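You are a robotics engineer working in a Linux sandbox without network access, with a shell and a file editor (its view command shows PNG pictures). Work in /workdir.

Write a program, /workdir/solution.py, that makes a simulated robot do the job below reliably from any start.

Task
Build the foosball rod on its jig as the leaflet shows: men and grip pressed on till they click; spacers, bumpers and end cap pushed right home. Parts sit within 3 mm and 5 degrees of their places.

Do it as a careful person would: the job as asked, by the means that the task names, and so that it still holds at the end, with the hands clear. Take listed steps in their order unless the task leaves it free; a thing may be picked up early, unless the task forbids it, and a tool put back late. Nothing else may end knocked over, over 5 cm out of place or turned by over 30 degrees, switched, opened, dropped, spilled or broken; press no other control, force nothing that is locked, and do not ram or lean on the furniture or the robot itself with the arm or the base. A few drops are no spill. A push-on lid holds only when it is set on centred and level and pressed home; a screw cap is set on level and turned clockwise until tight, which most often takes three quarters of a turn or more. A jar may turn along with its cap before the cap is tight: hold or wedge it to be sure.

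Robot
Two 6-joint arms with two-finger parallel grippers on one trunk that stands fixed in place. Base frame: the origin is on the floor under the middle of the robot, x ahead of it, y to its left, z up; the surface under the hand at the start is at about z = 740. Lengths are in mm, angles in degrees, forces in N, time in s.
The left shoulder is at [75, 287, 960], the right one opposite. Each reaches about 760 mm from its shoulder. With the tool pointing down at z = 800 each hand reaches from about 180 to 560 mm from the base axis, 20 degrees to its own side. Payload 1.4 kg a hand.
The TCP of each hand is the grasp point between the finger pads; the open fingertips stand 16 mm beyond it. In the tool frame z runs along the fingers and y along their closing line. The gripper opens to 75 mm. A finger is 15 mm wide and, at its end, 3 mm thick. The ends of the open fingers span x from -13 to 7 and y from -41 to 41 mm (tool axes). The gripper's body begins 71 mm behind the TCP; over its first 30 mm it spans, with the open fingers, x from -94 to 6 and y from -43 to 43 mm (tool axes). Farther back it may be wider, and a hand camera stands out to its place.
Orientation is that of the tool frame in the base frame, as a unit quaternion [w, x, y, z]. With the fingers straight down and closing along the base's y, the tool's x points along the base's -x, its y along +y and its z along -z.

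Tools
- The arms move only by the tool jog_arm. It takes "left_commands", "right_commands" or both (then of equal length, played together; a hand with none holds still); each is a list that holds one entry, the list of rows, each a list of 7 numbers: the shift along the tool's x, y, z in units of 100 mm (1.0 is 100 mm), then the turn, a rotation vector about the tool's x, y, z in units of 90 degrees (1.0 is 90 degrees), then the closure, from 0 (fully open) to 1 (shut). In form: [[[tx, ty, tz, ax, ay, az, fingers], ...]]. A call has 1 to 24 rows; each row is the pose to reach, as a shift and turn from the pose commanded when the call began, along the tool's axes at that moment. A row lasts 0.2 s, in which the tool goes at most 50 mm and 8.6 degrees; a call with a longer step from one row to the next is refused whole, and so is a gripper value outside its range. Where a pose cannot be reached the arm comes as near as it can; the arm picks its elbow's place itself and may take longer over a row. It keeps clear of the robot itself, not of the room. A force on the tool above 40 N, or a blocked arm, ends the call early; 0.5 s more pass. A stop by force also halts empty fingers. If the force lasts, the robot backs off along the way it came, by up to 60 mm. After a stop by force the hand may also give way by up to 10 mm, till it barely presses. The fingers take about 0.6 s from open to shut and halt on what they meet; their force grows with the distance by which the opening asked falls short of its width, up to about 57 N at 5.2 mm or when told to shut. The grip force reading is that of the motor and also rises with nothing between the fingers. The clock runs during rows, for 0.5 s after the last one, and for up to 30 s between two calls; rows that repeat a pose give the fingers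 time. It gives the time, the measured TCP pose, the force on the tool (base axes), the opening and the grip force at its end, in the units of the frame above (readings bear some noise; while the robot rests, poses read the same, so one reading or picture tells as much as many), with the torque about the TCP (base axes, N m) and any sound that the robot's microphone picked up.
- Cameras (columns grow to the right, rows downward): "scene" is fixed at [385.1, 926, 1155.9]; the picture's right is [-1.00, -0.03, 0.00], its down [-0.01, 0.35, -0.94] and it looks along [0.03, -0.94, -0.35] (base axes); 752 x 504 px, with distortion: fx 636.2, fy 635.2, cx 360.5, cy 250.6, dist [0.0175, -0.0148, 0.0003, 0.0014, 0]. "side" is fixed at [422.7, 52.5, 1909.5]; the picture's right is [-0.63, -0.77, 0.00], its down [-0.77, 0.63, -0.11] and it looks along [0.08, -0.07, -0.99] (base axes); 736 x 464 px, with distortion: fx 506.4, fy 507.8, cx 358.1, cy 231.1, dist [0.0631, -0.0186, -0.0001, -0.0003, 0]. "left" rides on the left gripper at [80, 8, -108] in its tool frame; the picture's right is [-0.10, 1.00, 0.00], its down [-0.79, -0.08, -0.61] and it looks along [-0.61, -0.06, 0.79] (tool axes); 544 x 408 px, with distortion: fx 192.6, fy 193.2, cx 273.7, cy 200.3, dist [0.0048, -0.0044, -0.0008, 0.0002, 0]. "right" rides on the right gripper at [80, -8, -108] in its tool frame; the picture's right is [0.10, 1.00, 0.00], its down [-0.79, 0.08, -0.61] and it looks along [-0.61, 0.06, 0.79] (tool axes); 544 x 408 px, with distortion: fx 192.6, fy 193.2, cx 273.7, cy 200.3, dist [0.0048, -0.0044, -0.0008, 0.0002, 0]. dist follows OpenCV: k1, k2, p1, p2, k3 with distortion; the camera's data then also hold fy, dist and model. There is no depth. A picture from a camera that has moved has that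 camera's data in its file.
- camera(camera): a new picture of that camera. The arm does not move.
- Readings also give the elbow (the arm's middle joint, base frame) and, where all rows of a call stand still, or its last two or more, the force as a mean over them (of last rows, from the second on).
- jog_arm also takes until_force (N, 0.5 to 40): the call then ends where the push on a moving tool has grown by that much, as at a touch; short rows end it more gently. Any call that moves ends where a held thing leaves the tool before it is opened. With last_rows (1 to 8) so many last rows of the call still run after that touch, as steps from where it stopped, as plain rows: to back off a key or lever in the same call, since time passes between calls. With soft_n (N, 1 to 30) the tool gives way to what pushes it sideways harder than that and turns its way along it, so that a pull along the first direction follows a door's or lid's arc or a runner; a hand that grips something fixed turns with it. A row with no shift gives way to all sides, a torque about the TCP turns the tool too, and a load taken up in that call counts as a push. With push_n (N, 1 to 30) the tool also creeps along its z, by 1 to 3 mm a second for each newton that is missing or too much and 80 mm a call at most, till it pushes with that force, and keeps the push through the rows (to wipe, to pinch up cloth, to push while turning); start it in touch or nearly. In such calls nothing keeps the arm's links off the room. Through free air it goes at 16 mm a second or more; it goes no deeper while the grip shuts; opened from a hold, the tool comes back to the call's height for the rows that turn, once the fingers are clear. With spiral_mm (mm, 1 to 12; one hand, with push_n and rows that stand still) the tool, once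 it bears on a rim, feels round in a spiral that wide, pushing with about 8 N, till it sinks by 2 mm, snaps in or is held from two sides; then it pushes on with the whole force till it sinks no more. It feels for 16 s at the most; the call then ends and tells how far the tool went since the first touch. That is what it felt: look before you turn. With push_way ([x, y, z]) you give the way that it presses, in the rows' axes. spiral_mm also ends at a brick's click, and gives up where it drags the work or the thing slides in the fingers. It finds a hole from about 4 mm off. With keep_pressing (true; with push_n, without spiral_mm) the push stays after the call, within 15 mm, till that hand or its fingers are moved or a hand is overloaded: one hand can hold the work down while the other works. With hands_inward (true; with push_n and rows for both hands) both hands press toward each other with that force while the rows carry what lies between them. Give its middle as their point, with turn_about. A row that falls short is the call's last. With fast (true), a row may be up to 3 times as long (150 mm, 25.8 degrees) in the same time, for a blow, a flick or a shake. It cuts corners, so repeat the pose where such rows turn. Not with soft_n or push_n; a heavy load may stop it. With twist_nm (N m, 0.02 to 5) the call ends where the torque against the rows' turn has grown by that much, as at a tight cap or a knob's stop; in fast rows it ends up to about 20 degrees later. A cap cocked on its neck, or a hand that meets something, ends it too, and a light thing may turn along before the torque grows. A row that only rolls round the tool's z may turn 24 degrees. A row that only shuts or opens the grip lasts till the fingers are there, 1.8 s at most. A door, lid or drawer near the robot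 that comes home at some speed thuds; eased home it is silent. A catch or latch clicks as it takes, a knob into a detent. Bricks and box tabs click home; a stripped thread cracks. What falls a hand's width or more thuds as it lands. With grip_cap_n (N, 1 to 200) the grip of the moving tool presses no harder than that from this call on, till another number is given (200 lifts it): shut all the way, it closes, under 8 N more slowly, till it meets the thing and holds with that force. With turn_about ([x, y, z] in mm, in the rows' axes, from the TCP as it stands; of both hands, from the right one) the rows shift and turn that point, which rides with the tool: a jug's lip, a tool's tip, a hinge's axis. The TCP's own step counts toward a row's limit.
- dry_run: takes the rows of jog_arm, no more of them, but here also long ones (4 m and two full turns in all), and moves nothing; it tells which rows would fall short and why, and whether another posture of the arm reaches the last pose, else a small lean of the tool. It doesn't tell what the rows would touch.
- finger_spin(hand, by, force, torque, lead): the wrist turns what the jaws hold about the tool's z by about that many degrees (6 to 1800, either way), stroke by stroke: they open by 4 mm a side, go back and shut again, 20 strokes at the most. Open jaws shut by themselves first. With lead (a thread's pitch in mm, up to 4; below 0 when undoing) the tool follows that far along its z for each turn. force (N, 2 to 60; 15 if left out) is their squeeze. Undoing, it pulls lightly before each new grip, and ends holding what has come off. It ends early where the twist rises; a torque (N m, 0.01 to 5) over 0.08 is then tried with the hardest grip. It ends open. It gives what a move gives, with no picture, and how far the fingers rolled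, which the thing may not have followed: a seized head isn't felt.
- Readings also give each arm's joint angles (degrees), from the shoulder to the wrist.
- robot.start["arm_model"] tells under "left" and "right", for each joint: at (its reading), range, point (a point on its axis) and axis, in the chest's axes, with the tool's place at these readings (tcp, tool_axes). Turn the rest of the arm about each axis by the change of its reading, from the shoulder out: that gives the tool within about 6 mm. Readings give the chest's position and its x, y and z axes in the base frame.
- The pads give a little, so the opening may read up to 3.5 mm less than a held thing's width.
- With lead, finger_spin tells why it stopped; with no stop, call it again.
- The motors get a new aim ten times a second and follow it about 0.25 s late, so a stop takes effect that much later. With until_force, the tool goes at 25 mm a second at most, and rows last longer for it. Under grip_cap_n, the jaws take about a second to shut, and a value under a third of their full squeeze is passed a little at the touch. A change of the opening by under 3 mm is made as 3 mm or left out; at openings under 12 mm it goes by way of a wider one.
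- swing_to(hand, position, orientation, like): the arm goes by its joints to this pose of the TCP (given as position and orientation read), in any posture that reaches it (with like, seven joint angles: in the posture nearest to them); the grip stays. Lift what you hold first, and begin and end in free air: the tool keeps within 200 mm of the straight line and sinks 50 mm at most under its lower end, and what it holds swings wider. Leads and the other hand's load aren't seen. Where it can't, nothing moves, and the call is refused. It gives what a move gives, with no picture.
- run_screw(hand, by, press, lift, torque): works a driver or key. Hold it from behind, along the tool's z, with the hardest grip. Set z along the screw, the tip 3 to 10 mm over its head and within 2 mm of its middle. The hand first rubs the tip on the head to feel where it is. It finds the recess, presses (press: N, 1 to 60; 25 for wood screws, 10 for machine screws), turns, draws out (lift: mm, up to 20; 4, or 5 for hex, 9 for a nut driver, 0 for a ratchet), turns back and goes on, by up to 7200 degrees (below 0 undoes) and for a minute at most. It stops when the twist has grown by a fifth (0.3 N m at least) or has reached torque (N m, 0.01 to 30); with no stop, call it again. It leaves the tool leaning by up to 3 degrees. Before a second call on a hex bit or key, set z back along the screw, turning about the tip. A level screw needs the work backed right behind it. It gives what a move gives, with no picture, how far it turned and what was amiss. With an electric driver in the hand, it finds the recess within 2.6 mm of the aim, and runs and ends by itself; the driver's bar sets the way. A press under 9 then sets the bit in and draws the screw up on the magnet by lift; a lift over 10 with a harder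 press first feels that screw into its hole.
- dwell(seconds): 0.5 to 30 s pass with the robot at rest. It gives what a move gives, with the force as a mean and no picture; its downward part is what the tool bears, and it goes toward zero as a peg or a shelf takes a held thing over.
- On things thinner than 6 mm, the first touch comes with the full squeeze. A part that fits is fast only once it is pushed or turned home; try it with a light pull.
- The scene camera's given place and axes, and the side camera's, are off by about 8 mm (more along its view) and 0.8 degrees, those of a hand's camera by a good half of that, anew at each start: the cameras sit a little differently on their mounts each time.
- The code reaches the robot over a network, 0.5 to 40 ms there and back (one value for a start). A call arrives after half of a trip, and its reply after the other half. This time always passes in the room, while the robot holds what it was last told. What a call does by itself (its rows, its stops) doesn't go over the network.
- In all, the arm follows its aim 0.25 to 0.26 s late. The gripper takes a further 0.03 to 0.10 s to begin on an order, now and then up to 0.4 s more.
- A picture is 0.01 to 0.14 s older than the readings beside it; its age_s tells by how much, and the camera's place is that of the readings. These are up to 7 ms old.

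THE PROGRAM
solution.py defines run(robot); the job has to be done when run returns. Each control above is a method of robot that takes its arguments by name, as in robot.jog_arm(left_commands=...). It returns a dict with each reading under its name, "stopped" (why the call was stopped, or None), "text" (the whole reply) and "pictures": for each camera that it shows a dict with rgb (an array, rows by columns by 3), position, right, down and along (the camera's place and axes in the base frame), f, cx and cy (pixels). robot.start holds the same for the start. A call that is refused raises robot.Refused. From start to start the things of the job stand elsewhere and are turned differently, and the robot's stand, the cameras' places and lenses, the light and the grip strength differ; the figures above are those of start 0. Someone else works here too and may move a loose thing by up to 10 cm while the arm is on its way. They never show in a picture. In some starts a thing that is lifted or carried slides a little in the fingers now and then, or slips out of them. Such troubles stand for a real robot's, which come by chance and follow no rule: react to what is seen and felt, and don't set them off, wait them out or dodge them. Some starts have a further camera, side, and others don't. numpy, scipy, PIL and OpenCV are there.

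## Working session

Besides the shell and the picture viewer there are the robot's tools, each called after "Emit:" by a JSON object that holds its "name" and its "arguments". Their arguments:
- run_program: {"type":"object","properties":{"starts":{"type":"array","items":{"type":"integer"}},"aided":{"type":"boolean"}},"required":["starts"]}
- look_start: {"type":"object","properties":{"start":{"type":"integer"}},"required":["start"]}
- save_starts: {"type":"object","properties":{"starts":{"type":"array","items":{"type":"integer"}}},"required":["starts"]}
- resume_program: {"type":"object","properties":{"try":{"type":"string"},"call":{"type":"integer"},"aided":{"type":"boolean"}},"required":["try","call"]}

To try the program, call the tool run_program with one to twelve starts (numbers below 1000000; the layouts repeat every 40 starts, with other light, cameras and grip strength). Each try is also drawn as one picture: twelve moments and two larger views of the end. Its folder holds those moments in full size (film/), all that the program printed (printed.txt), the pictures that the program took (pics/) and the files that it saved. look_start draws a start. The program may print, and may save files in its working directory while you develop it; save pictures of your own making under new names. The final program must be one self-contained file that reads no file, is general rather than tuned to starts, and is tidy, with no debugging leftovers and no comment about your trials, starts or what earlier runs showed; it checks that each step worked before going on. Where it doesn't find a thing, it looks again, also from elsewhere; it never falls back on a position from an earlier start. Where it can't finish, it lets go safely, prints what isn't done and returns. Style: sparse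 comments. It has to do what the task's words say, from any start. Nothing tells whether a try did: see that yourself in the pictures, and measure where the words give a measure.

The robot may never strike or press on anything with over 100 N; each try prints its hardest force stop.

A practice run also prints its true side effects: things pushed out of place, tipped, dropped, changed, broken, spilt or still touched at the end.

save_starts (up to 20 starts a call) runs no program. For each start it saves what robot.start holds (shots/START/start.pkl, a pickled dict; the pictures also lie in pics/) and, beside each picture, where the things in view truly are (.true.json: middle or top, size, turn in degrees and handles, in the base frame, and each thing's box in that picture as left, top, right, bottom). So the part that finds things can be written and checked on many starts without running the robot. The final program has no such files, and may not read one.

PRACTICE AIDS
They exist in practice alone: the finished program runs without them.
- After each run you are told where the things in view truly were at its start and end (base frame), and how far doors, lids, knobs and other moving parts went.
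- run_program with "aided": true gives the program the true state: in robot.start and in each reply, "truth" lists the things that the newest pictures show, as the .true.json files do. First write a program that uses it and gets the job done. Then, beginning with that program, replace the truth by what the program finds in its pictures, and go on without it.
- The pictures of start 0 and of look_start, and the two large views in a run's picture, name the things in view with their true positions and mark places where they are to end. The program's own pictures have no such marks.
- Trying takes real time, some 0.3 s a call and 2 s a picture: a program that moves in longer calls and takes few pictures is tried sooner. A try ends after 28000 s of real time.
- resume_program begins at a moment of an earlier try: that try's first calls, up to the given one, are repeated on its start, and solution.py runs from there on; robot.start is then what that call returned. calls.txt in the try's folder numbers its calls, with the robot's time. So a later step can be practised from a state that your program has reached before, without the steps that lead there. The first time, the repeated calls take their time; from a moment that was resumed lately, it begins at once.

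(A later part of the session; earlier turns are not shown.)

View /workdir/v/a.png

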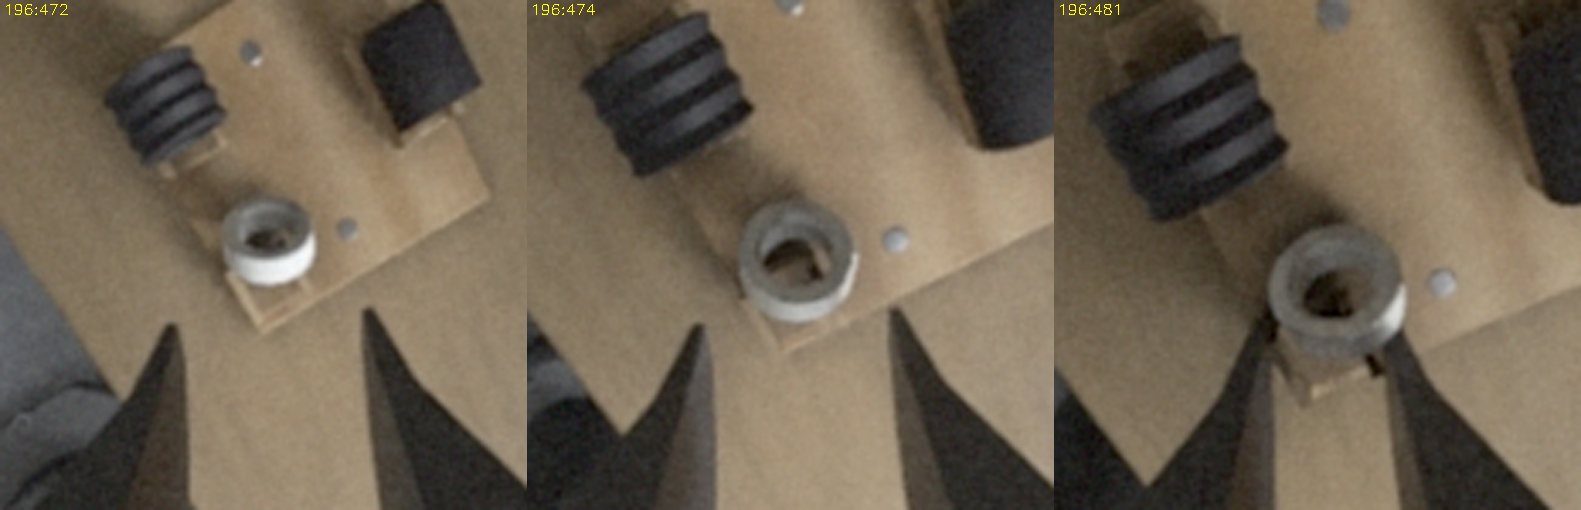

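```bash
cd /workdir && wc -l src/*.py && grep -n "def pick" -A 75 src/g_job.py
```

```text
   162 src/a_base.py
   293 src/b_vision.py
    96 src/c_shapes.py
   236 src/d_arm.py
   197 src/e_plan.py
   361 src/f_find.py
   278 src/g_job.py
   646 src/h_steps.py
  2269 total
38:    def picks(self, arm, thing):
39-        """The cost of each grasp on the thing, shuffled a little after setbacks so that others get a turn."""
40-        G, neighbours = GRASPS[thing.kind], [t for t in self.loose() if t is not thing and norm(t.middle - thing.middle) < 130]
41-        tools, whim = thing.pose @ G.tools, self.rng.random(len(G.costs)) * 0.25 * min(self.setbacks, 4)
42-        cost = access(arm, tools, self.relief(thing), G.openings) + G.costs + whim
43-        caught = sum((bycatch(tools, G.openings, t) for t in neighbours), 0 * whim)
44-        return cost + caught - caught[np.isfinite(cost)].min(initial=6)
45-
46-    # -------- seeing
47-
48-    def held_shape(self, arm):
49-        thing = arm.held
50-        if thing.kind in TUBES and thing.shape.material[0] == BLACK and abs(arm.taken[1, 2]) < 0.7:
51-            return tube_shape(*TUBES[thing.kind], squash=min(1, arm.width / 2 / thing.shape.radius))
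52-        return thing.shape
53-
54-    def check_hold(self, arm, view, wide):
55-        """Sees how the held thing sits: near where it was taken, or else within the wide prior."""
56-        thing, shape, jig = arm.held, self.held_shape(arm), [(JIG, inv(arm.tool))]
57-        narrow = spread((0.5, 0.2, 1.3), (0.3, 2, 0.3)) if thing.kind in TUBES else spread((1.2, 0.5, 1.2), (1, 3, 1))
58-        view.pose, view.hand = arm.mount, hand_bodies(np.eye(4), arm.width)
59-
60-        def trial(M, cov, doubt, seek=True, share=1):
61-            fit = Fit([view], [(shape, M)], PIVOT, cov * share, jig, most=500, seek=seek)
62-            return fit.score - doubt * (1 + share * fit.surprise ** 2 / 5), fit, M
63-
64-        trials = [trial(arm.taken, narrow, 0, False), trial(arm.in_hand, narrow, 0.02, False), trial(arm.taken, narrow, 0.03)]
65-        if wide is not None or max(t[0] for t in trials) < 0.3:
66-            trials += [trial(arm.in_hand, SLIP if wide is None else wide, 0.09, share=share) for share in (0.25, 1)]
67-        _, fit, M = max(trials, key=lambda t: t[0])
68-        print(f"    in hand {[t[1] for t in trials].index(fit)} {fit.score:.2f} {fit.count} {fit.x.round(1)}", *(f"{t[1].score:.2f}" for t in trials))  #D
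69-        thing.score = fit.score
70-        if fit.score > 0.3:
71-            arm.in_hand = fit.move @ M
72-            if fit is not trials[0][1] or fit.surprise > 2.5:
73-                arm.taken = arm.in_hand
74-
75-    def look(self, arm, wide=None):
76-        """Takes a picture, and from it how the held thing sits and where the hand is."""
77-        view = arm.view()
78-        if arm.held and arm.held is not self.rod:
79-            self.still_held(arm)
80-            self.check_hold(arm, view, wide)
81-        loose = self.loose() + [self.rod] * (self.rod.pose is not ROD_REST and not self.rod.fitted)
82-        arm.locate(view, arm.q, arm.width, self.bodies(loose), [t.body for t in loose if t is not arm.held])
83-        if arm.held and arm.held is not self.rod:
84-            arm.held.pose = arm.tool @ arm.in_hand
85-        return view
86-
87-    def backwardness(self, arm, view):
88-        """Evidence that the held cap or grip leads with its closed end, which is chamfered and doesn't give in the jaws."""
89-        shape, M = self.held_shape(arm), arm.held.pose
90-        ahead, back = (Fit([view], [(shape, P)], place(M), spread(1, 2), most=500).score for P in (M, M @ rx(180)))
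91-        print(f"    backward {back - ahead:.2f}")  #D
92-        return min(back - ahead, 0.06) + (0.01 if arm.width > 2 * shape.radius - 1.5 else -0.04)
93-
94-    def still_held(self, arm):
95-        if arm.held and arm.width < 0.6 * arm.span:
96-            thing, arm.held = arm.held, None
97-            self.lose(thing, "slipped out of the hand")
98-
99-    def lose(self, thing, why):
100-        self.things.remove(thing)
101-        raise Trouble(f"the {NAMES[thing.kind]} {why}")
102-
103-    def refind(self, thing, view, slack):
104-        fit = best_fit([view], [thing.body], thing.middle, slack, self.bodies([thing]))
105-        print(f"    refind {fit.score:.2f} {fit.count} {fit.x.round(1)}")  #D
106-        if fit.count < 12:
107-            return
108-        if fit.score < 0.24:
109-            self.lose(thing, "isn't where it was expected")
110-        thing.pose = fit.move @ thing.pose
111-        if thing.kind in TUBES and thing.pose[2, 3] < 38:
112-            thing.pose = at_rest(thing.kind, thing.pose)
113-
--
242:    def pick(self, arm, thing, grasp, opening):
243-        self.take(arm, thing, grasp, opening)
244-        arm.slide(shifted(arm.goal, EZ * 30))
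245-        if thing.kind in TUBES:
246-            self.look(arm, spread((2, 1, 2), (2, 6, 2)))
247-            return
248-        skew = angle(np.abs(grasp[1:3, 1]).max(), abs(grasp[0, 1]))
249-        self.look(arm, spread((2 + skew / 10, 1 + skew / 20, 2), (2, 6, 2 + skew * 0.4)))
250-        if thing.score < 0.3:
251-            arm.slide(shifted(arm.goal, -EZ * 30), 6)
252-            self.lose(self.let_go(arm), "can't be made out in the hand")
253-
254-    def let_go(self, arm, force=None):
255-        """Opens the jaws, at rest or leaning on with a slight force, and draws the hand away."""
256-        thing = arm.held
257-        thing.pose = arm.tool @ arm.in_hand
258-        if force is None:
259-            arm.stay()
260-        arm.follow([arm.goal] * 2, ORIGIN if force is None else force)
261-        wide = 2 * thing.shape.radius if thing.kind in TUBES and abs(arm.in_hand[1, 2]) < 0.7 else arm.width
262-        arm.grip(wide + 9)
263-        arm.held, up = None, upward(arm.goal)
264-        arm.follow([*arm.way(shifted(arm.goal, up * 22), 7)[:-1], *[shifted(arm.goal @ pose([0, 0, -15]), up * 35)] * 2])
265-        return thing
266-
267-    def put_down(self, arm, spot):
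268-        self.travel(arm, shifted(spot @ inv(arm.in_hand), EZ * 20))
269-        self.look(arm, SLIP)
270-        if arm.held.kind in TUBES:
271-            settle({arm: shifted(spot @ inv(arm.in_hand), EZ * 12)}, (1.5, 1.5, 4), 2)
272-        arm.slide(shifted(spot @ inv(arm.in_hand), -EZ * 4), 6)
273-        thing, slack = self.let_go(arm), spread((3, 3, 1.5), (3, 3, 4))
274-        if thing.kind not in TUBES:
275-            thing.pose, slack = laid_flat(thing.kind, thing.pose), spread((4, 4, 0.7), (1, 1, 5))
276-        aslant = thing.kind not in TUBES and spot[2, 2] < cos(10)
277-        for view in self.views_of(arm, thing.middle, 200) if aslant else [self.look(arm)]:
278-            self.refind(thing, view, slack * (1 + 3 * aslant))
```

```bash
cd /workdir && cat src/d_arm.py
```

```text
# ---------------------------------------------------------------- one arm

# Base shift and tilt, joint offsets, joint sag, tool error, and the error that is left at this posture.
ARM_ERRORS = np.r_[25, 10, 15, 0.7, 0.7, 1.5, 1, 1, 1, 3, 3, 3, 0, 0.2, 0.3, 0.6, 0.3, 0.3,
                   1.2, 1.2, 1.2, 0.5, 0.5, 0.5, 0.9, 0.9, 0.9, 0.15, 0.15, 0.15]
STIFFNESS = np.array([80, 80, 80, 10, 10, 10])  # N m a radian
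LAG = np.array([0.1, 0.38, 0.06, 0.06, 0.2, 0.1])  # degrees that friction holds each joint back


def between(A, B, count):
    """Poses on the straight way from A to B, without A."""
    return nudged(A, np.outer(np.arange(1, count + 1) / count, gap(B, A)))


class Arm:
    """Moves a hand in the jig's frame, through a model of its readings' errors that pictures keep up to date."""

    def __init__(self, robot, name):
        self.robot, self.name, self.s = robot, name, SIDE[name]
        self.base, self.errors, self.cov = np.eye(4), np.zeros(30), np.diag(ARM_ERRORS ** 2)
        self.read(robot.start)
        self.aim, self.seen_at = self.reading, self.q
        self.opening, self.span, self.load = self.width, 0.0, 0.0
        self.held = self.source = self.grasped = self.taken = self.in_hand = None
        self.stay()
        self.told_mount = inv(self.reading) @ View(robot.start["pictures"][name]).pose
        self.mount, self.mount_cov = self.told_mount, spread(4, 0.45)

    def read(self, reply):
        w, *xyz = reply[self.name + "_orientation"]
        self.reading = pose(reply[self.name + "_position"], Rotation.from_quat([*xyz, w]).as_matrix())
        self.width = reply[self.name + "_gripper_width"]
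        self.force = self.base[:3, :3] @ reply.get(self.name + "_mean force", reply[self.name + "_ft_force"])

    @property
    def q(self):
        return joints(self.reading, self.s)[0]

    @property
    def tool(self):
        return self.model(self.q, self.errors)

    @property
    def outward(self):
        """The level direction from the shoulder to the hand."""
        return unit((place(self.goal) - carry(self.base, [60, 300 * self.s, 960])) * [1, 1, 0])

    def sag(self, q):
        """The lever of the hand's weight about each joint."""
        frames = links(q, self.s)
        levers = carry(frames[-1], [-40, 0, -90])[..., None, :] - np.stack([place(F) for F in frames[:6]], -2)
        return (np.cross(EZ, levers) * joint_axes(frames, self.s)).sum(-1) / 150

    def ends(self, x):
        return self.base @ twist(x[..., :6], np.array([60, 300 * self.s, 960])), twist(x[..., 18:24], ORIGIN)

    def model(self, q, x):
        base, tip = self.ends(x)
        return nudged(base @ links(q + x[..., 6:12] + x[..., 12:18] * self.sag(q), self.s)[-1] @ tip, x[..., 24:])

    def solve(self, M):
        """The joint readings at which the tool is truly at M, and the reach to spare."""
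        base, tip = self.ends(self.errors)
        q, spare = joints(inv(base) @ nudged(M, -self.errors[24:]) @ inv(tip), self.s)
        q = q - self.errors[6:12]
        return q - self.errors[12:18] * self.sag(q), spare

    def strain(self, M):
        """A cost that grows near the arm's limits and the robot's trunk, and is infinite beyond them."""
        q, spare = self.solve(M)
        room = np.minimum(np.minimum(q - LIMITS[:, 0], LIMITS[:, 1] - q).min(-1), off_trunk(q, self.s) / 3)
        return np.where((room > 0) & (spare > 6), 8 / (spare + 1e-3) + 1 / (room + 1), np.inf)

    # -------- sight

    def view(self):
        view = View(self.robot.camera(camera=self.name)["pictures"][self.name])
        self.reading = view.pose @ inv(self.told_mount)
        return view

    def find_fingers(self, view, width):
        view.pose, bodies = self.mount, hand_bodies(np.eye(4), width)
        fit = Fit([view], bodies[:2], ORIGIN, self.mount_cov, bodies[2:])
        if fit.score > 0.35:
            self.mount, self.mount_cov = inv(fit.move) @ self.mount, fit.cov + spread(0.3, 0.05)

    def pose_view(self, view, q, width):
        tool = self.model(q, self.errors)
        view.pose, view.hand = tool @ self.mount, hand_bodies(tool, width)
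        return tool

    def locate(self, view, q, width, landmarks, others):
        """Corrects the model by how the landmarks lie in a picture taken at the joint readings q. Returns how well they fit."""
        keep = np.r_[np.ones(24), np.full(6, 0.9 * np.exp(-norm(q - self.seen_at) / 25))]
        self.errors, self.seen_at = self.errors * keep, q
        self.cov = self.cov * np.outer(keep, keep) + np.diag(ARM_ERRORS ** 2 * (1 - keep ** 2))
        tool = self.pose_view(view, q, width)
        H = gap(tool, self.model(q, self.errors + np.eye(30) * 0.01)).T / 0.01
        S = H @ self.cov @ H.T
        fit = Fit([view], landmarks, place(tool), S * 1.5, riders=others)
        if fit.score > 0.3:
            gain = self.cov @ H.T @ np.linalg.inv(S)
            for _ in range(3):
                self.errors = self.errors + gain @ gap(self.model(q, self.errors), inv(fit.move) @ tool)
            self.cov = self.cov - gain @ (S - fit.cov / 1.5) @ gain.T
            self.pose_view(view, q, width)
        print(f"    look {self.name} {fit.score:.2f} {fit.count} {fit.x.round(1)} sd {np.sqrt(np.diag(fit.cov))[:3].round(2)}")  #D
        return fit.score

    def lock_on(self, shots, landmarks):
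        """Sets up the model from the first pictures, trying several shifts along the jig, since its edges repeat that way."""
        outcomes = []
        for y in (0, -20, 20, -40, 40, -60, 60):
            self.errors, self.cov = np.eye(30)[1] * y, np.diag(ARM_ERRORS ** 2)
            outcomes.append((sum(self.locate(*shot, landmarks, []) for shot in shots + shots[:1]), self.errors, self.cov))
        _, self.errors, self.cov = max(outcomes, key=lambda outcome: outcome[0])
        for shot in shots:
            self.locate(*shot, landmarks, [])
        self.stay()

    # -------- motion

    def give(self, q, force):
        """How far beyond q the soft joints have to be sent for the tool to press with that force."""
        frames = links(q, self.s)
        point = place(self.in_hand) if self.held and self.held.kind != "rod" else ORIGIN
        levers = carry(frames[-1], point)[..., None, :] - np.stack([place(F) for F in frames[:6]], -2)
        force = np.asarray(force, float) @ self.base[:3, :3]
        return np.degrees((np.cross(levers, force[..., None, :]) * joint_axes(frames, self.s)).sum(-1) / 1000 / STIFFNESS)

    def strength(self, M, way):
        """The force that way with which the tool can press at M before the arm counts as blocked."""
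        return 16.3 / np.abs(self.give(self.solve(M)[0], way)).max(-1)

    def orders(self, poses, force=ORIGIN):
        """The joint angles to ask for on the way through the poses."""
        q = np.clip(self.solve(np.array(poses))[0], *(LIMITS + [-1, 1]).T)
        leads = []
        for step in np.diff(np.r_[[self.asked], q], axis=0):
            self.heading = np.clip(self.heading + step / 0.15, -1, 1)
            leads.append(self.heading * LAG)
        self.goal, self.asked = poses[-1], q[-1]
        return q + leads + self.give(q, force + EZ * self.load) + self.trim

    def inch(self, shifts, point=ORIGIN):
        """Changes of the joint angles that shift a point of the tool a little without the shoulder, which sticks most."""
        tip, q = pose(point), self.q
        J = gap(self.model(q + np.eye(6) * 0.01, self.errors) @ tip, self.tool @ tip).T * [[100], [100], [100], [120], [120], [120]]
        return shifts @ np.linalg.solve(J.T @ J + np.diag([0.1, 900, 0.1, 0.1, 0.1, 0.1]), J[:3].T).T

    def way(self, M, step=12):
        """Poses on the straight way from where the hand was last sent to M."""
        d = gap(M, self.goal)
        return [*between(self.goal, M, int(max(norm(d[:3]) / step, norm(d[3:]) / 6)) + 1), M]

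    def follow(self, poses, force=ORIGIN, wobble=0, **options):
        return play({self: self.orders(poses, force) + wobble}, **options)

    def slide(self, M, step=12, force=ORIGIN):
        return self.follow(self.way(M, step), force)

    def grip(self, opening, force=200):
        return grip([self], opening, force)

    def shut(self, force):
        """Shuts the jaws, waits till they rest and notes the span of what they hold."""
        for _ in range(5):
            self.span = self.width
            self.grip(0, force)
            if abs(self.width - self.span) < 0.5:
                break

    def stay(self):
        """Takes the place where the hand is as the one where it should be."""
        self.goal, self.asked, self.heading, self.trim = self.tool, self.q, np.zeros(6), np.zeros(6)


def play(tracks, **options):
    """Plays joint angles, as many for each arm, as rows. Returns the last reply."""
    arms = list(tracks)
    rows, last = [], np.array([arm.aim for arm in arms])
    for aims in np.stack([links(np.array(tracks[arm]), arm.s)[-1] for arm in arms], 1):
        step = gap(aims, last)
        count = int(max(norm(step[:, :3], axis=1).max() / 47, norm(step[:, 3:], axis=1).max() / 8.3)) + 1
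        rows += [nudged(last, step * (k + 1) / count) for k in range(count)]
        last = aims
    for i in range(0, len(rows), 24):
        commands = {}
        for k, arm in enumerate(arms):
            steps = inv(arm.aim) @ np.array(rows[i:i + 24])[:, k]
            closure = np.full(len(steps), np.clip(1 - arm.opening / 75, 0, 1))
            commands[arm.name + "_commands"] = [np.c_[place(steps) / 100, rotvec(steps) / 90, closure].tolist()]
        reply = arms[0].robot.jog_arm(**commands, **options)
        for arm, aim in zip(arms, rows[i:i + 24][-1]):
            arm.read(reply)
            arm.aim = aim
            if reply["stopped"] or "robot's body" in reply["text"] and norm(place(arm.reading) - place(aim)) > 20:
                arm.aim = arm.reading
                arm.stay()
        if reply["stopped"]:
            print("  STOP", reply["stopped"][:150])  #D
            break
    return reply


def grip(arms, opening, force=200):
    for arm in arms:
        arm.opening = opening
    return play({arm: [joints(arm.aim, arm.s)[0]] for arm in arms}, grip_cap_n=force)


def move(goals, step=12, force=ORIGIN):
    """Takes the hands straight to their goals, in step with each other."""
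    count = max(len(arm.way(M, step)) for arm, M in goals.items()) - 1
    return play({arm: arm.orders([*between(arm.goal, M, count), M], force) for arm, M in goals.items()})


def settle(goals, within, tries=4, point=ORIGIN):
    """Edges the hands on till that point of each is within so many mm, along each axis, of where its goal has it."""
    if max(norm(gap(M, arm.goal) * [1, 1, 1, 3, 3, 3]) for arm, M in goals.items()) > 5:
        move(goals, 6)
    for arm, M in goals.items():
        q = arm.solve(M)[0]
        arm.goal, arm.asked, arm.trim = M, q, arm.trim + arm.asked - q
    for k in range(tries + 1):
        misses = np.array([carry(M, point) - carry(arm.tool, point) for arm, M in goals.items()])
        if k == tries or norm(misses / within, axis=1).max() < 1:
            break
        for arm, miss in zip(goals, misses):
            arm.trim = np.clip(arm.trim + arm.inch(np.clip(miss, -5, 5) * (0.8 if k == 0 else 0.6), point), -5, 5)
        play({arm: arm.orders([M]) for arm, M in goals.items()})
    print("    settle", k, misses.round(1).tolist())  #D
    if np.abs(misses).max() > 14:
        raise Trouble("the hand doesn't get where it should")
```

```bash
cd /workdir && sed -n 113,242p src/g_job.py; grep -n "slide(shifted(arm.goal, EZ" src/*.py
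```

```text
    def survey(self):
        """Finds the jig, how each arm errs, and the loose parts."""
        jig = find_jig(View(self.robot.start["pictures"]["scene"]))
        print("jig", place(jig).round())  #D
        views = []
        for arm in self.arms:
            arm.base = inv(jig)
            arm.stay()
        for arm in self.arms:
            shots = []
            for y, opening in ((110, 75), (290, 30), (440, 55)):
                self.travel(arm, viewpoint(arm, np.array([-105, y * arm.s, 0]), 320, self.relief()), opening)
                shots.append((arm.view(), arm.q, arm.width))
                arm.find_fingers(shots[-1][0], arm.width)
            print("mount", gap(arm.mount, arm.told_mount).round(1))  #D
            arm.lock_on(shots, self.bodies())
            views += [shot[0] for shot in shots]
        self.list_parts(views)

    def missing(self):
        kinds = ["plain", "striped"] * 5 + ["spacer", "bumper"] * 2 + ["cap", "grip"]
        for thing in self.things:
            if thing.kind in kinds:
                kinds.remove(thing.kind)
        return kinds

    def views_of(self, arm, point, distance, yaws=(0, -30, 30)):
        """A picture of that place, or none if the camera can't get there."""
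        M = viewpoint(arm, np.array(point, float), distance, self.relief(), yaws)
        if M is None:
            return []
        self.travel(arm, M, 75)
        return [self.look(arm)]

    def list_parts(self, views, least=np.inf):
        """Keeps the things that the views show in their places and finds the rest, the doubtful ones from near by."""
        for thing in self.loose() if self.rod.fitted or self.laden else self.things[:]:
            best = best_views(views, carry(thing.pose, thing.shape.hull))
            fit = Fit(best, [thing.body], thing.middle, spread(1, 1), self.bodies([thing]), most=200, seek=False)
            if fit.score < 0.35:
                print(f"   gone {thing.kind} {place(thing.pose).round()} {fit.score:.2f}")  #D
                self.things.remove(thing)
        for arm in self.arms if self.rod.fitted else []:
            kind = next((kind for kind in ("spacer", "bumper", ENDS[arm.name]) if not self.is_on(kind, arm)), None)
            if kind in self.missing():
                near = [view for y in (300, 420) for view in self.views_of(arm, (0, y * arm.s, AXIS), 170)]
                self.things += filter(None, [find_threaded(kind, arm.s, near, self.bodies())])
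        doubtful = [t for t in self.add_missing(views, -40) if t.kind in TUBES or t.score < 0.53 or not t.flat]
        spots = np.array([t.middle for t in doubtful])
        while len(spots):
            near = norm(spots - spots[0], axis=1) < 105
            point, spots = spots[near].mean(0), spots[~near]
            for yaw in (-80, 0, 80):
                views += self.views_of(self.arms[int(point[1] < 0)], point, 190, np.array([1, 0.6]) * yaw * np.sign(point[1]))
        if doubtful:
            self.things = [t for t in self.things if t not in doubtful]
            self.add_missing(views, least)
        print("missing", self.missing())  #D

    def add_missing(self, views, least):
        count = len(self.things)
        self.things += find_shells(self.missing(), views, self.bodies())
        self.things += find_tubes(self.missing(), views, self.bodies(), least)
        return self.things[count:]

    def is_on(self, kind, arm):
        return any(t.kind == kind and t.fitted and t.threaded(arm.s) for t in self.things)

    def take_stock(self):
        """Looks over the loose parts anew, and from more places while some are missing."""
        views = []
        for k, (x, distance, ys) in enumerate([(-105, 320, (110, 290, 440)), (20, 260, (80, 260, 430)), (-150, 220, (70, 230, 390, 520))]):
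            for arm, y in itertools.product(self.arms, ys):
                views += self.views_of(arm, (x, y * arm.s, 0), distance)
            self.list_parts(views, 12 if k == 2 else np.inf)
            if not self.missing():
                return

    # -------- moving

    def park(self, arm):
        home = arm.base @ pose([270, 390 * arm.s, 960], DOWN)
        if norm(place(home) - place(arm.goal)) > 30:
            arm.trim = np.zeros(6)
            arm.follow(route(arm, home, self.relief()))

    def travel(self, arm, M, opening=None):
        for other in self.arms:
            if other is not arm and arm.s * (M[1, 3] - other.goal[1, 3]) < 330:
                self.park(other)
        path = route(arm, M, self.relief())
        if opening is not None:
            arm.opening = opening
        arm.trim = np.zeros(6)
        if arm.follow(path)["stopped"]:
            self.still_held(arm)
            raise Trouble("the hand was stopped on its way")
        print("    travel", gap(arm.tool, M).round(1))  #D
        # A miss in free air tells how far the robot's commanded pose has strayed from the one kept here.
        share = 1 if norm(gap(arm.tool, M) * [1, 1, 1, 3, 3, 3]) > 9 else 0.3
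        arm.aim = links(joints(arm.aim, arm.s)[0] + (arm.q - arm.asked) * share, arm.s)[-1]

    def take(self, arm, thing, grasp, opening):
        """Comes down on the thing, watching it, and shuts the jaws."""
        slack = spread((3, 3, 1), 6) if thing.kind in TUBES else spread((3, 3, 0.7), (1, 1, 3)) if thing.flat else spread((3, 3, 2), 3)
        if thing.kind in TUBES and thing.threaded(arm.s):
            slack = spread((0.3, 3, 0.3), 0.3)
        elif thing.kind == "grip" and norm((place(thing.pose) - CRADLES["grip"])[::2]) < 3:
            slack = spread((0.7, 3, 0.5), 1)
        tool = thing.pose @ grasp
        up = upward(tool)
        self.travel(arm, shifted(tool @ pose([0, 0, -25]), up * 35), opening)
        self.refind(thing, self.look(arm), slack)
        arm.slide(shifted(thing.pose @ grasp, up * 18), 20)
        self.refind(thing, self.look(arm), slack / 2)
        tool = thing.pose @ grasp
        settle({arm: shifted(tool, up * 18)}, (1.2, 1.2, 4), 2)
        arm.slide(tool, 6)
        settle({arm: tool}, (1.5, 2, 1.5), 2)
        arm.shut(SQUEEZE.get(thing.kind, 200))
        print("    gripped", arm.width, 0, gap(arm.tool, tool).round(1))  #D
        if arm.width < 6:
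            self.lose(thing, "wasn't between the jaws")
        arm.held, arm.source, arm.trim, M = thing, tool, np.zeros(6), inv(arm.tool) @ thing.pose
        if thing.kind in ("spacer", "bumper") and arm.width < 2 * thing.shape.half + 1:
            M = pose(place(M), rx(90))
        arm.in_hand = arm.taken = arm.grasped = as_gripped(thing.kind, M)

    def pick(self, arm, thing, grasp, opening):
src/g_job.py:244:        arm.slide(shifted(arm.goal, EZ * 30))
```

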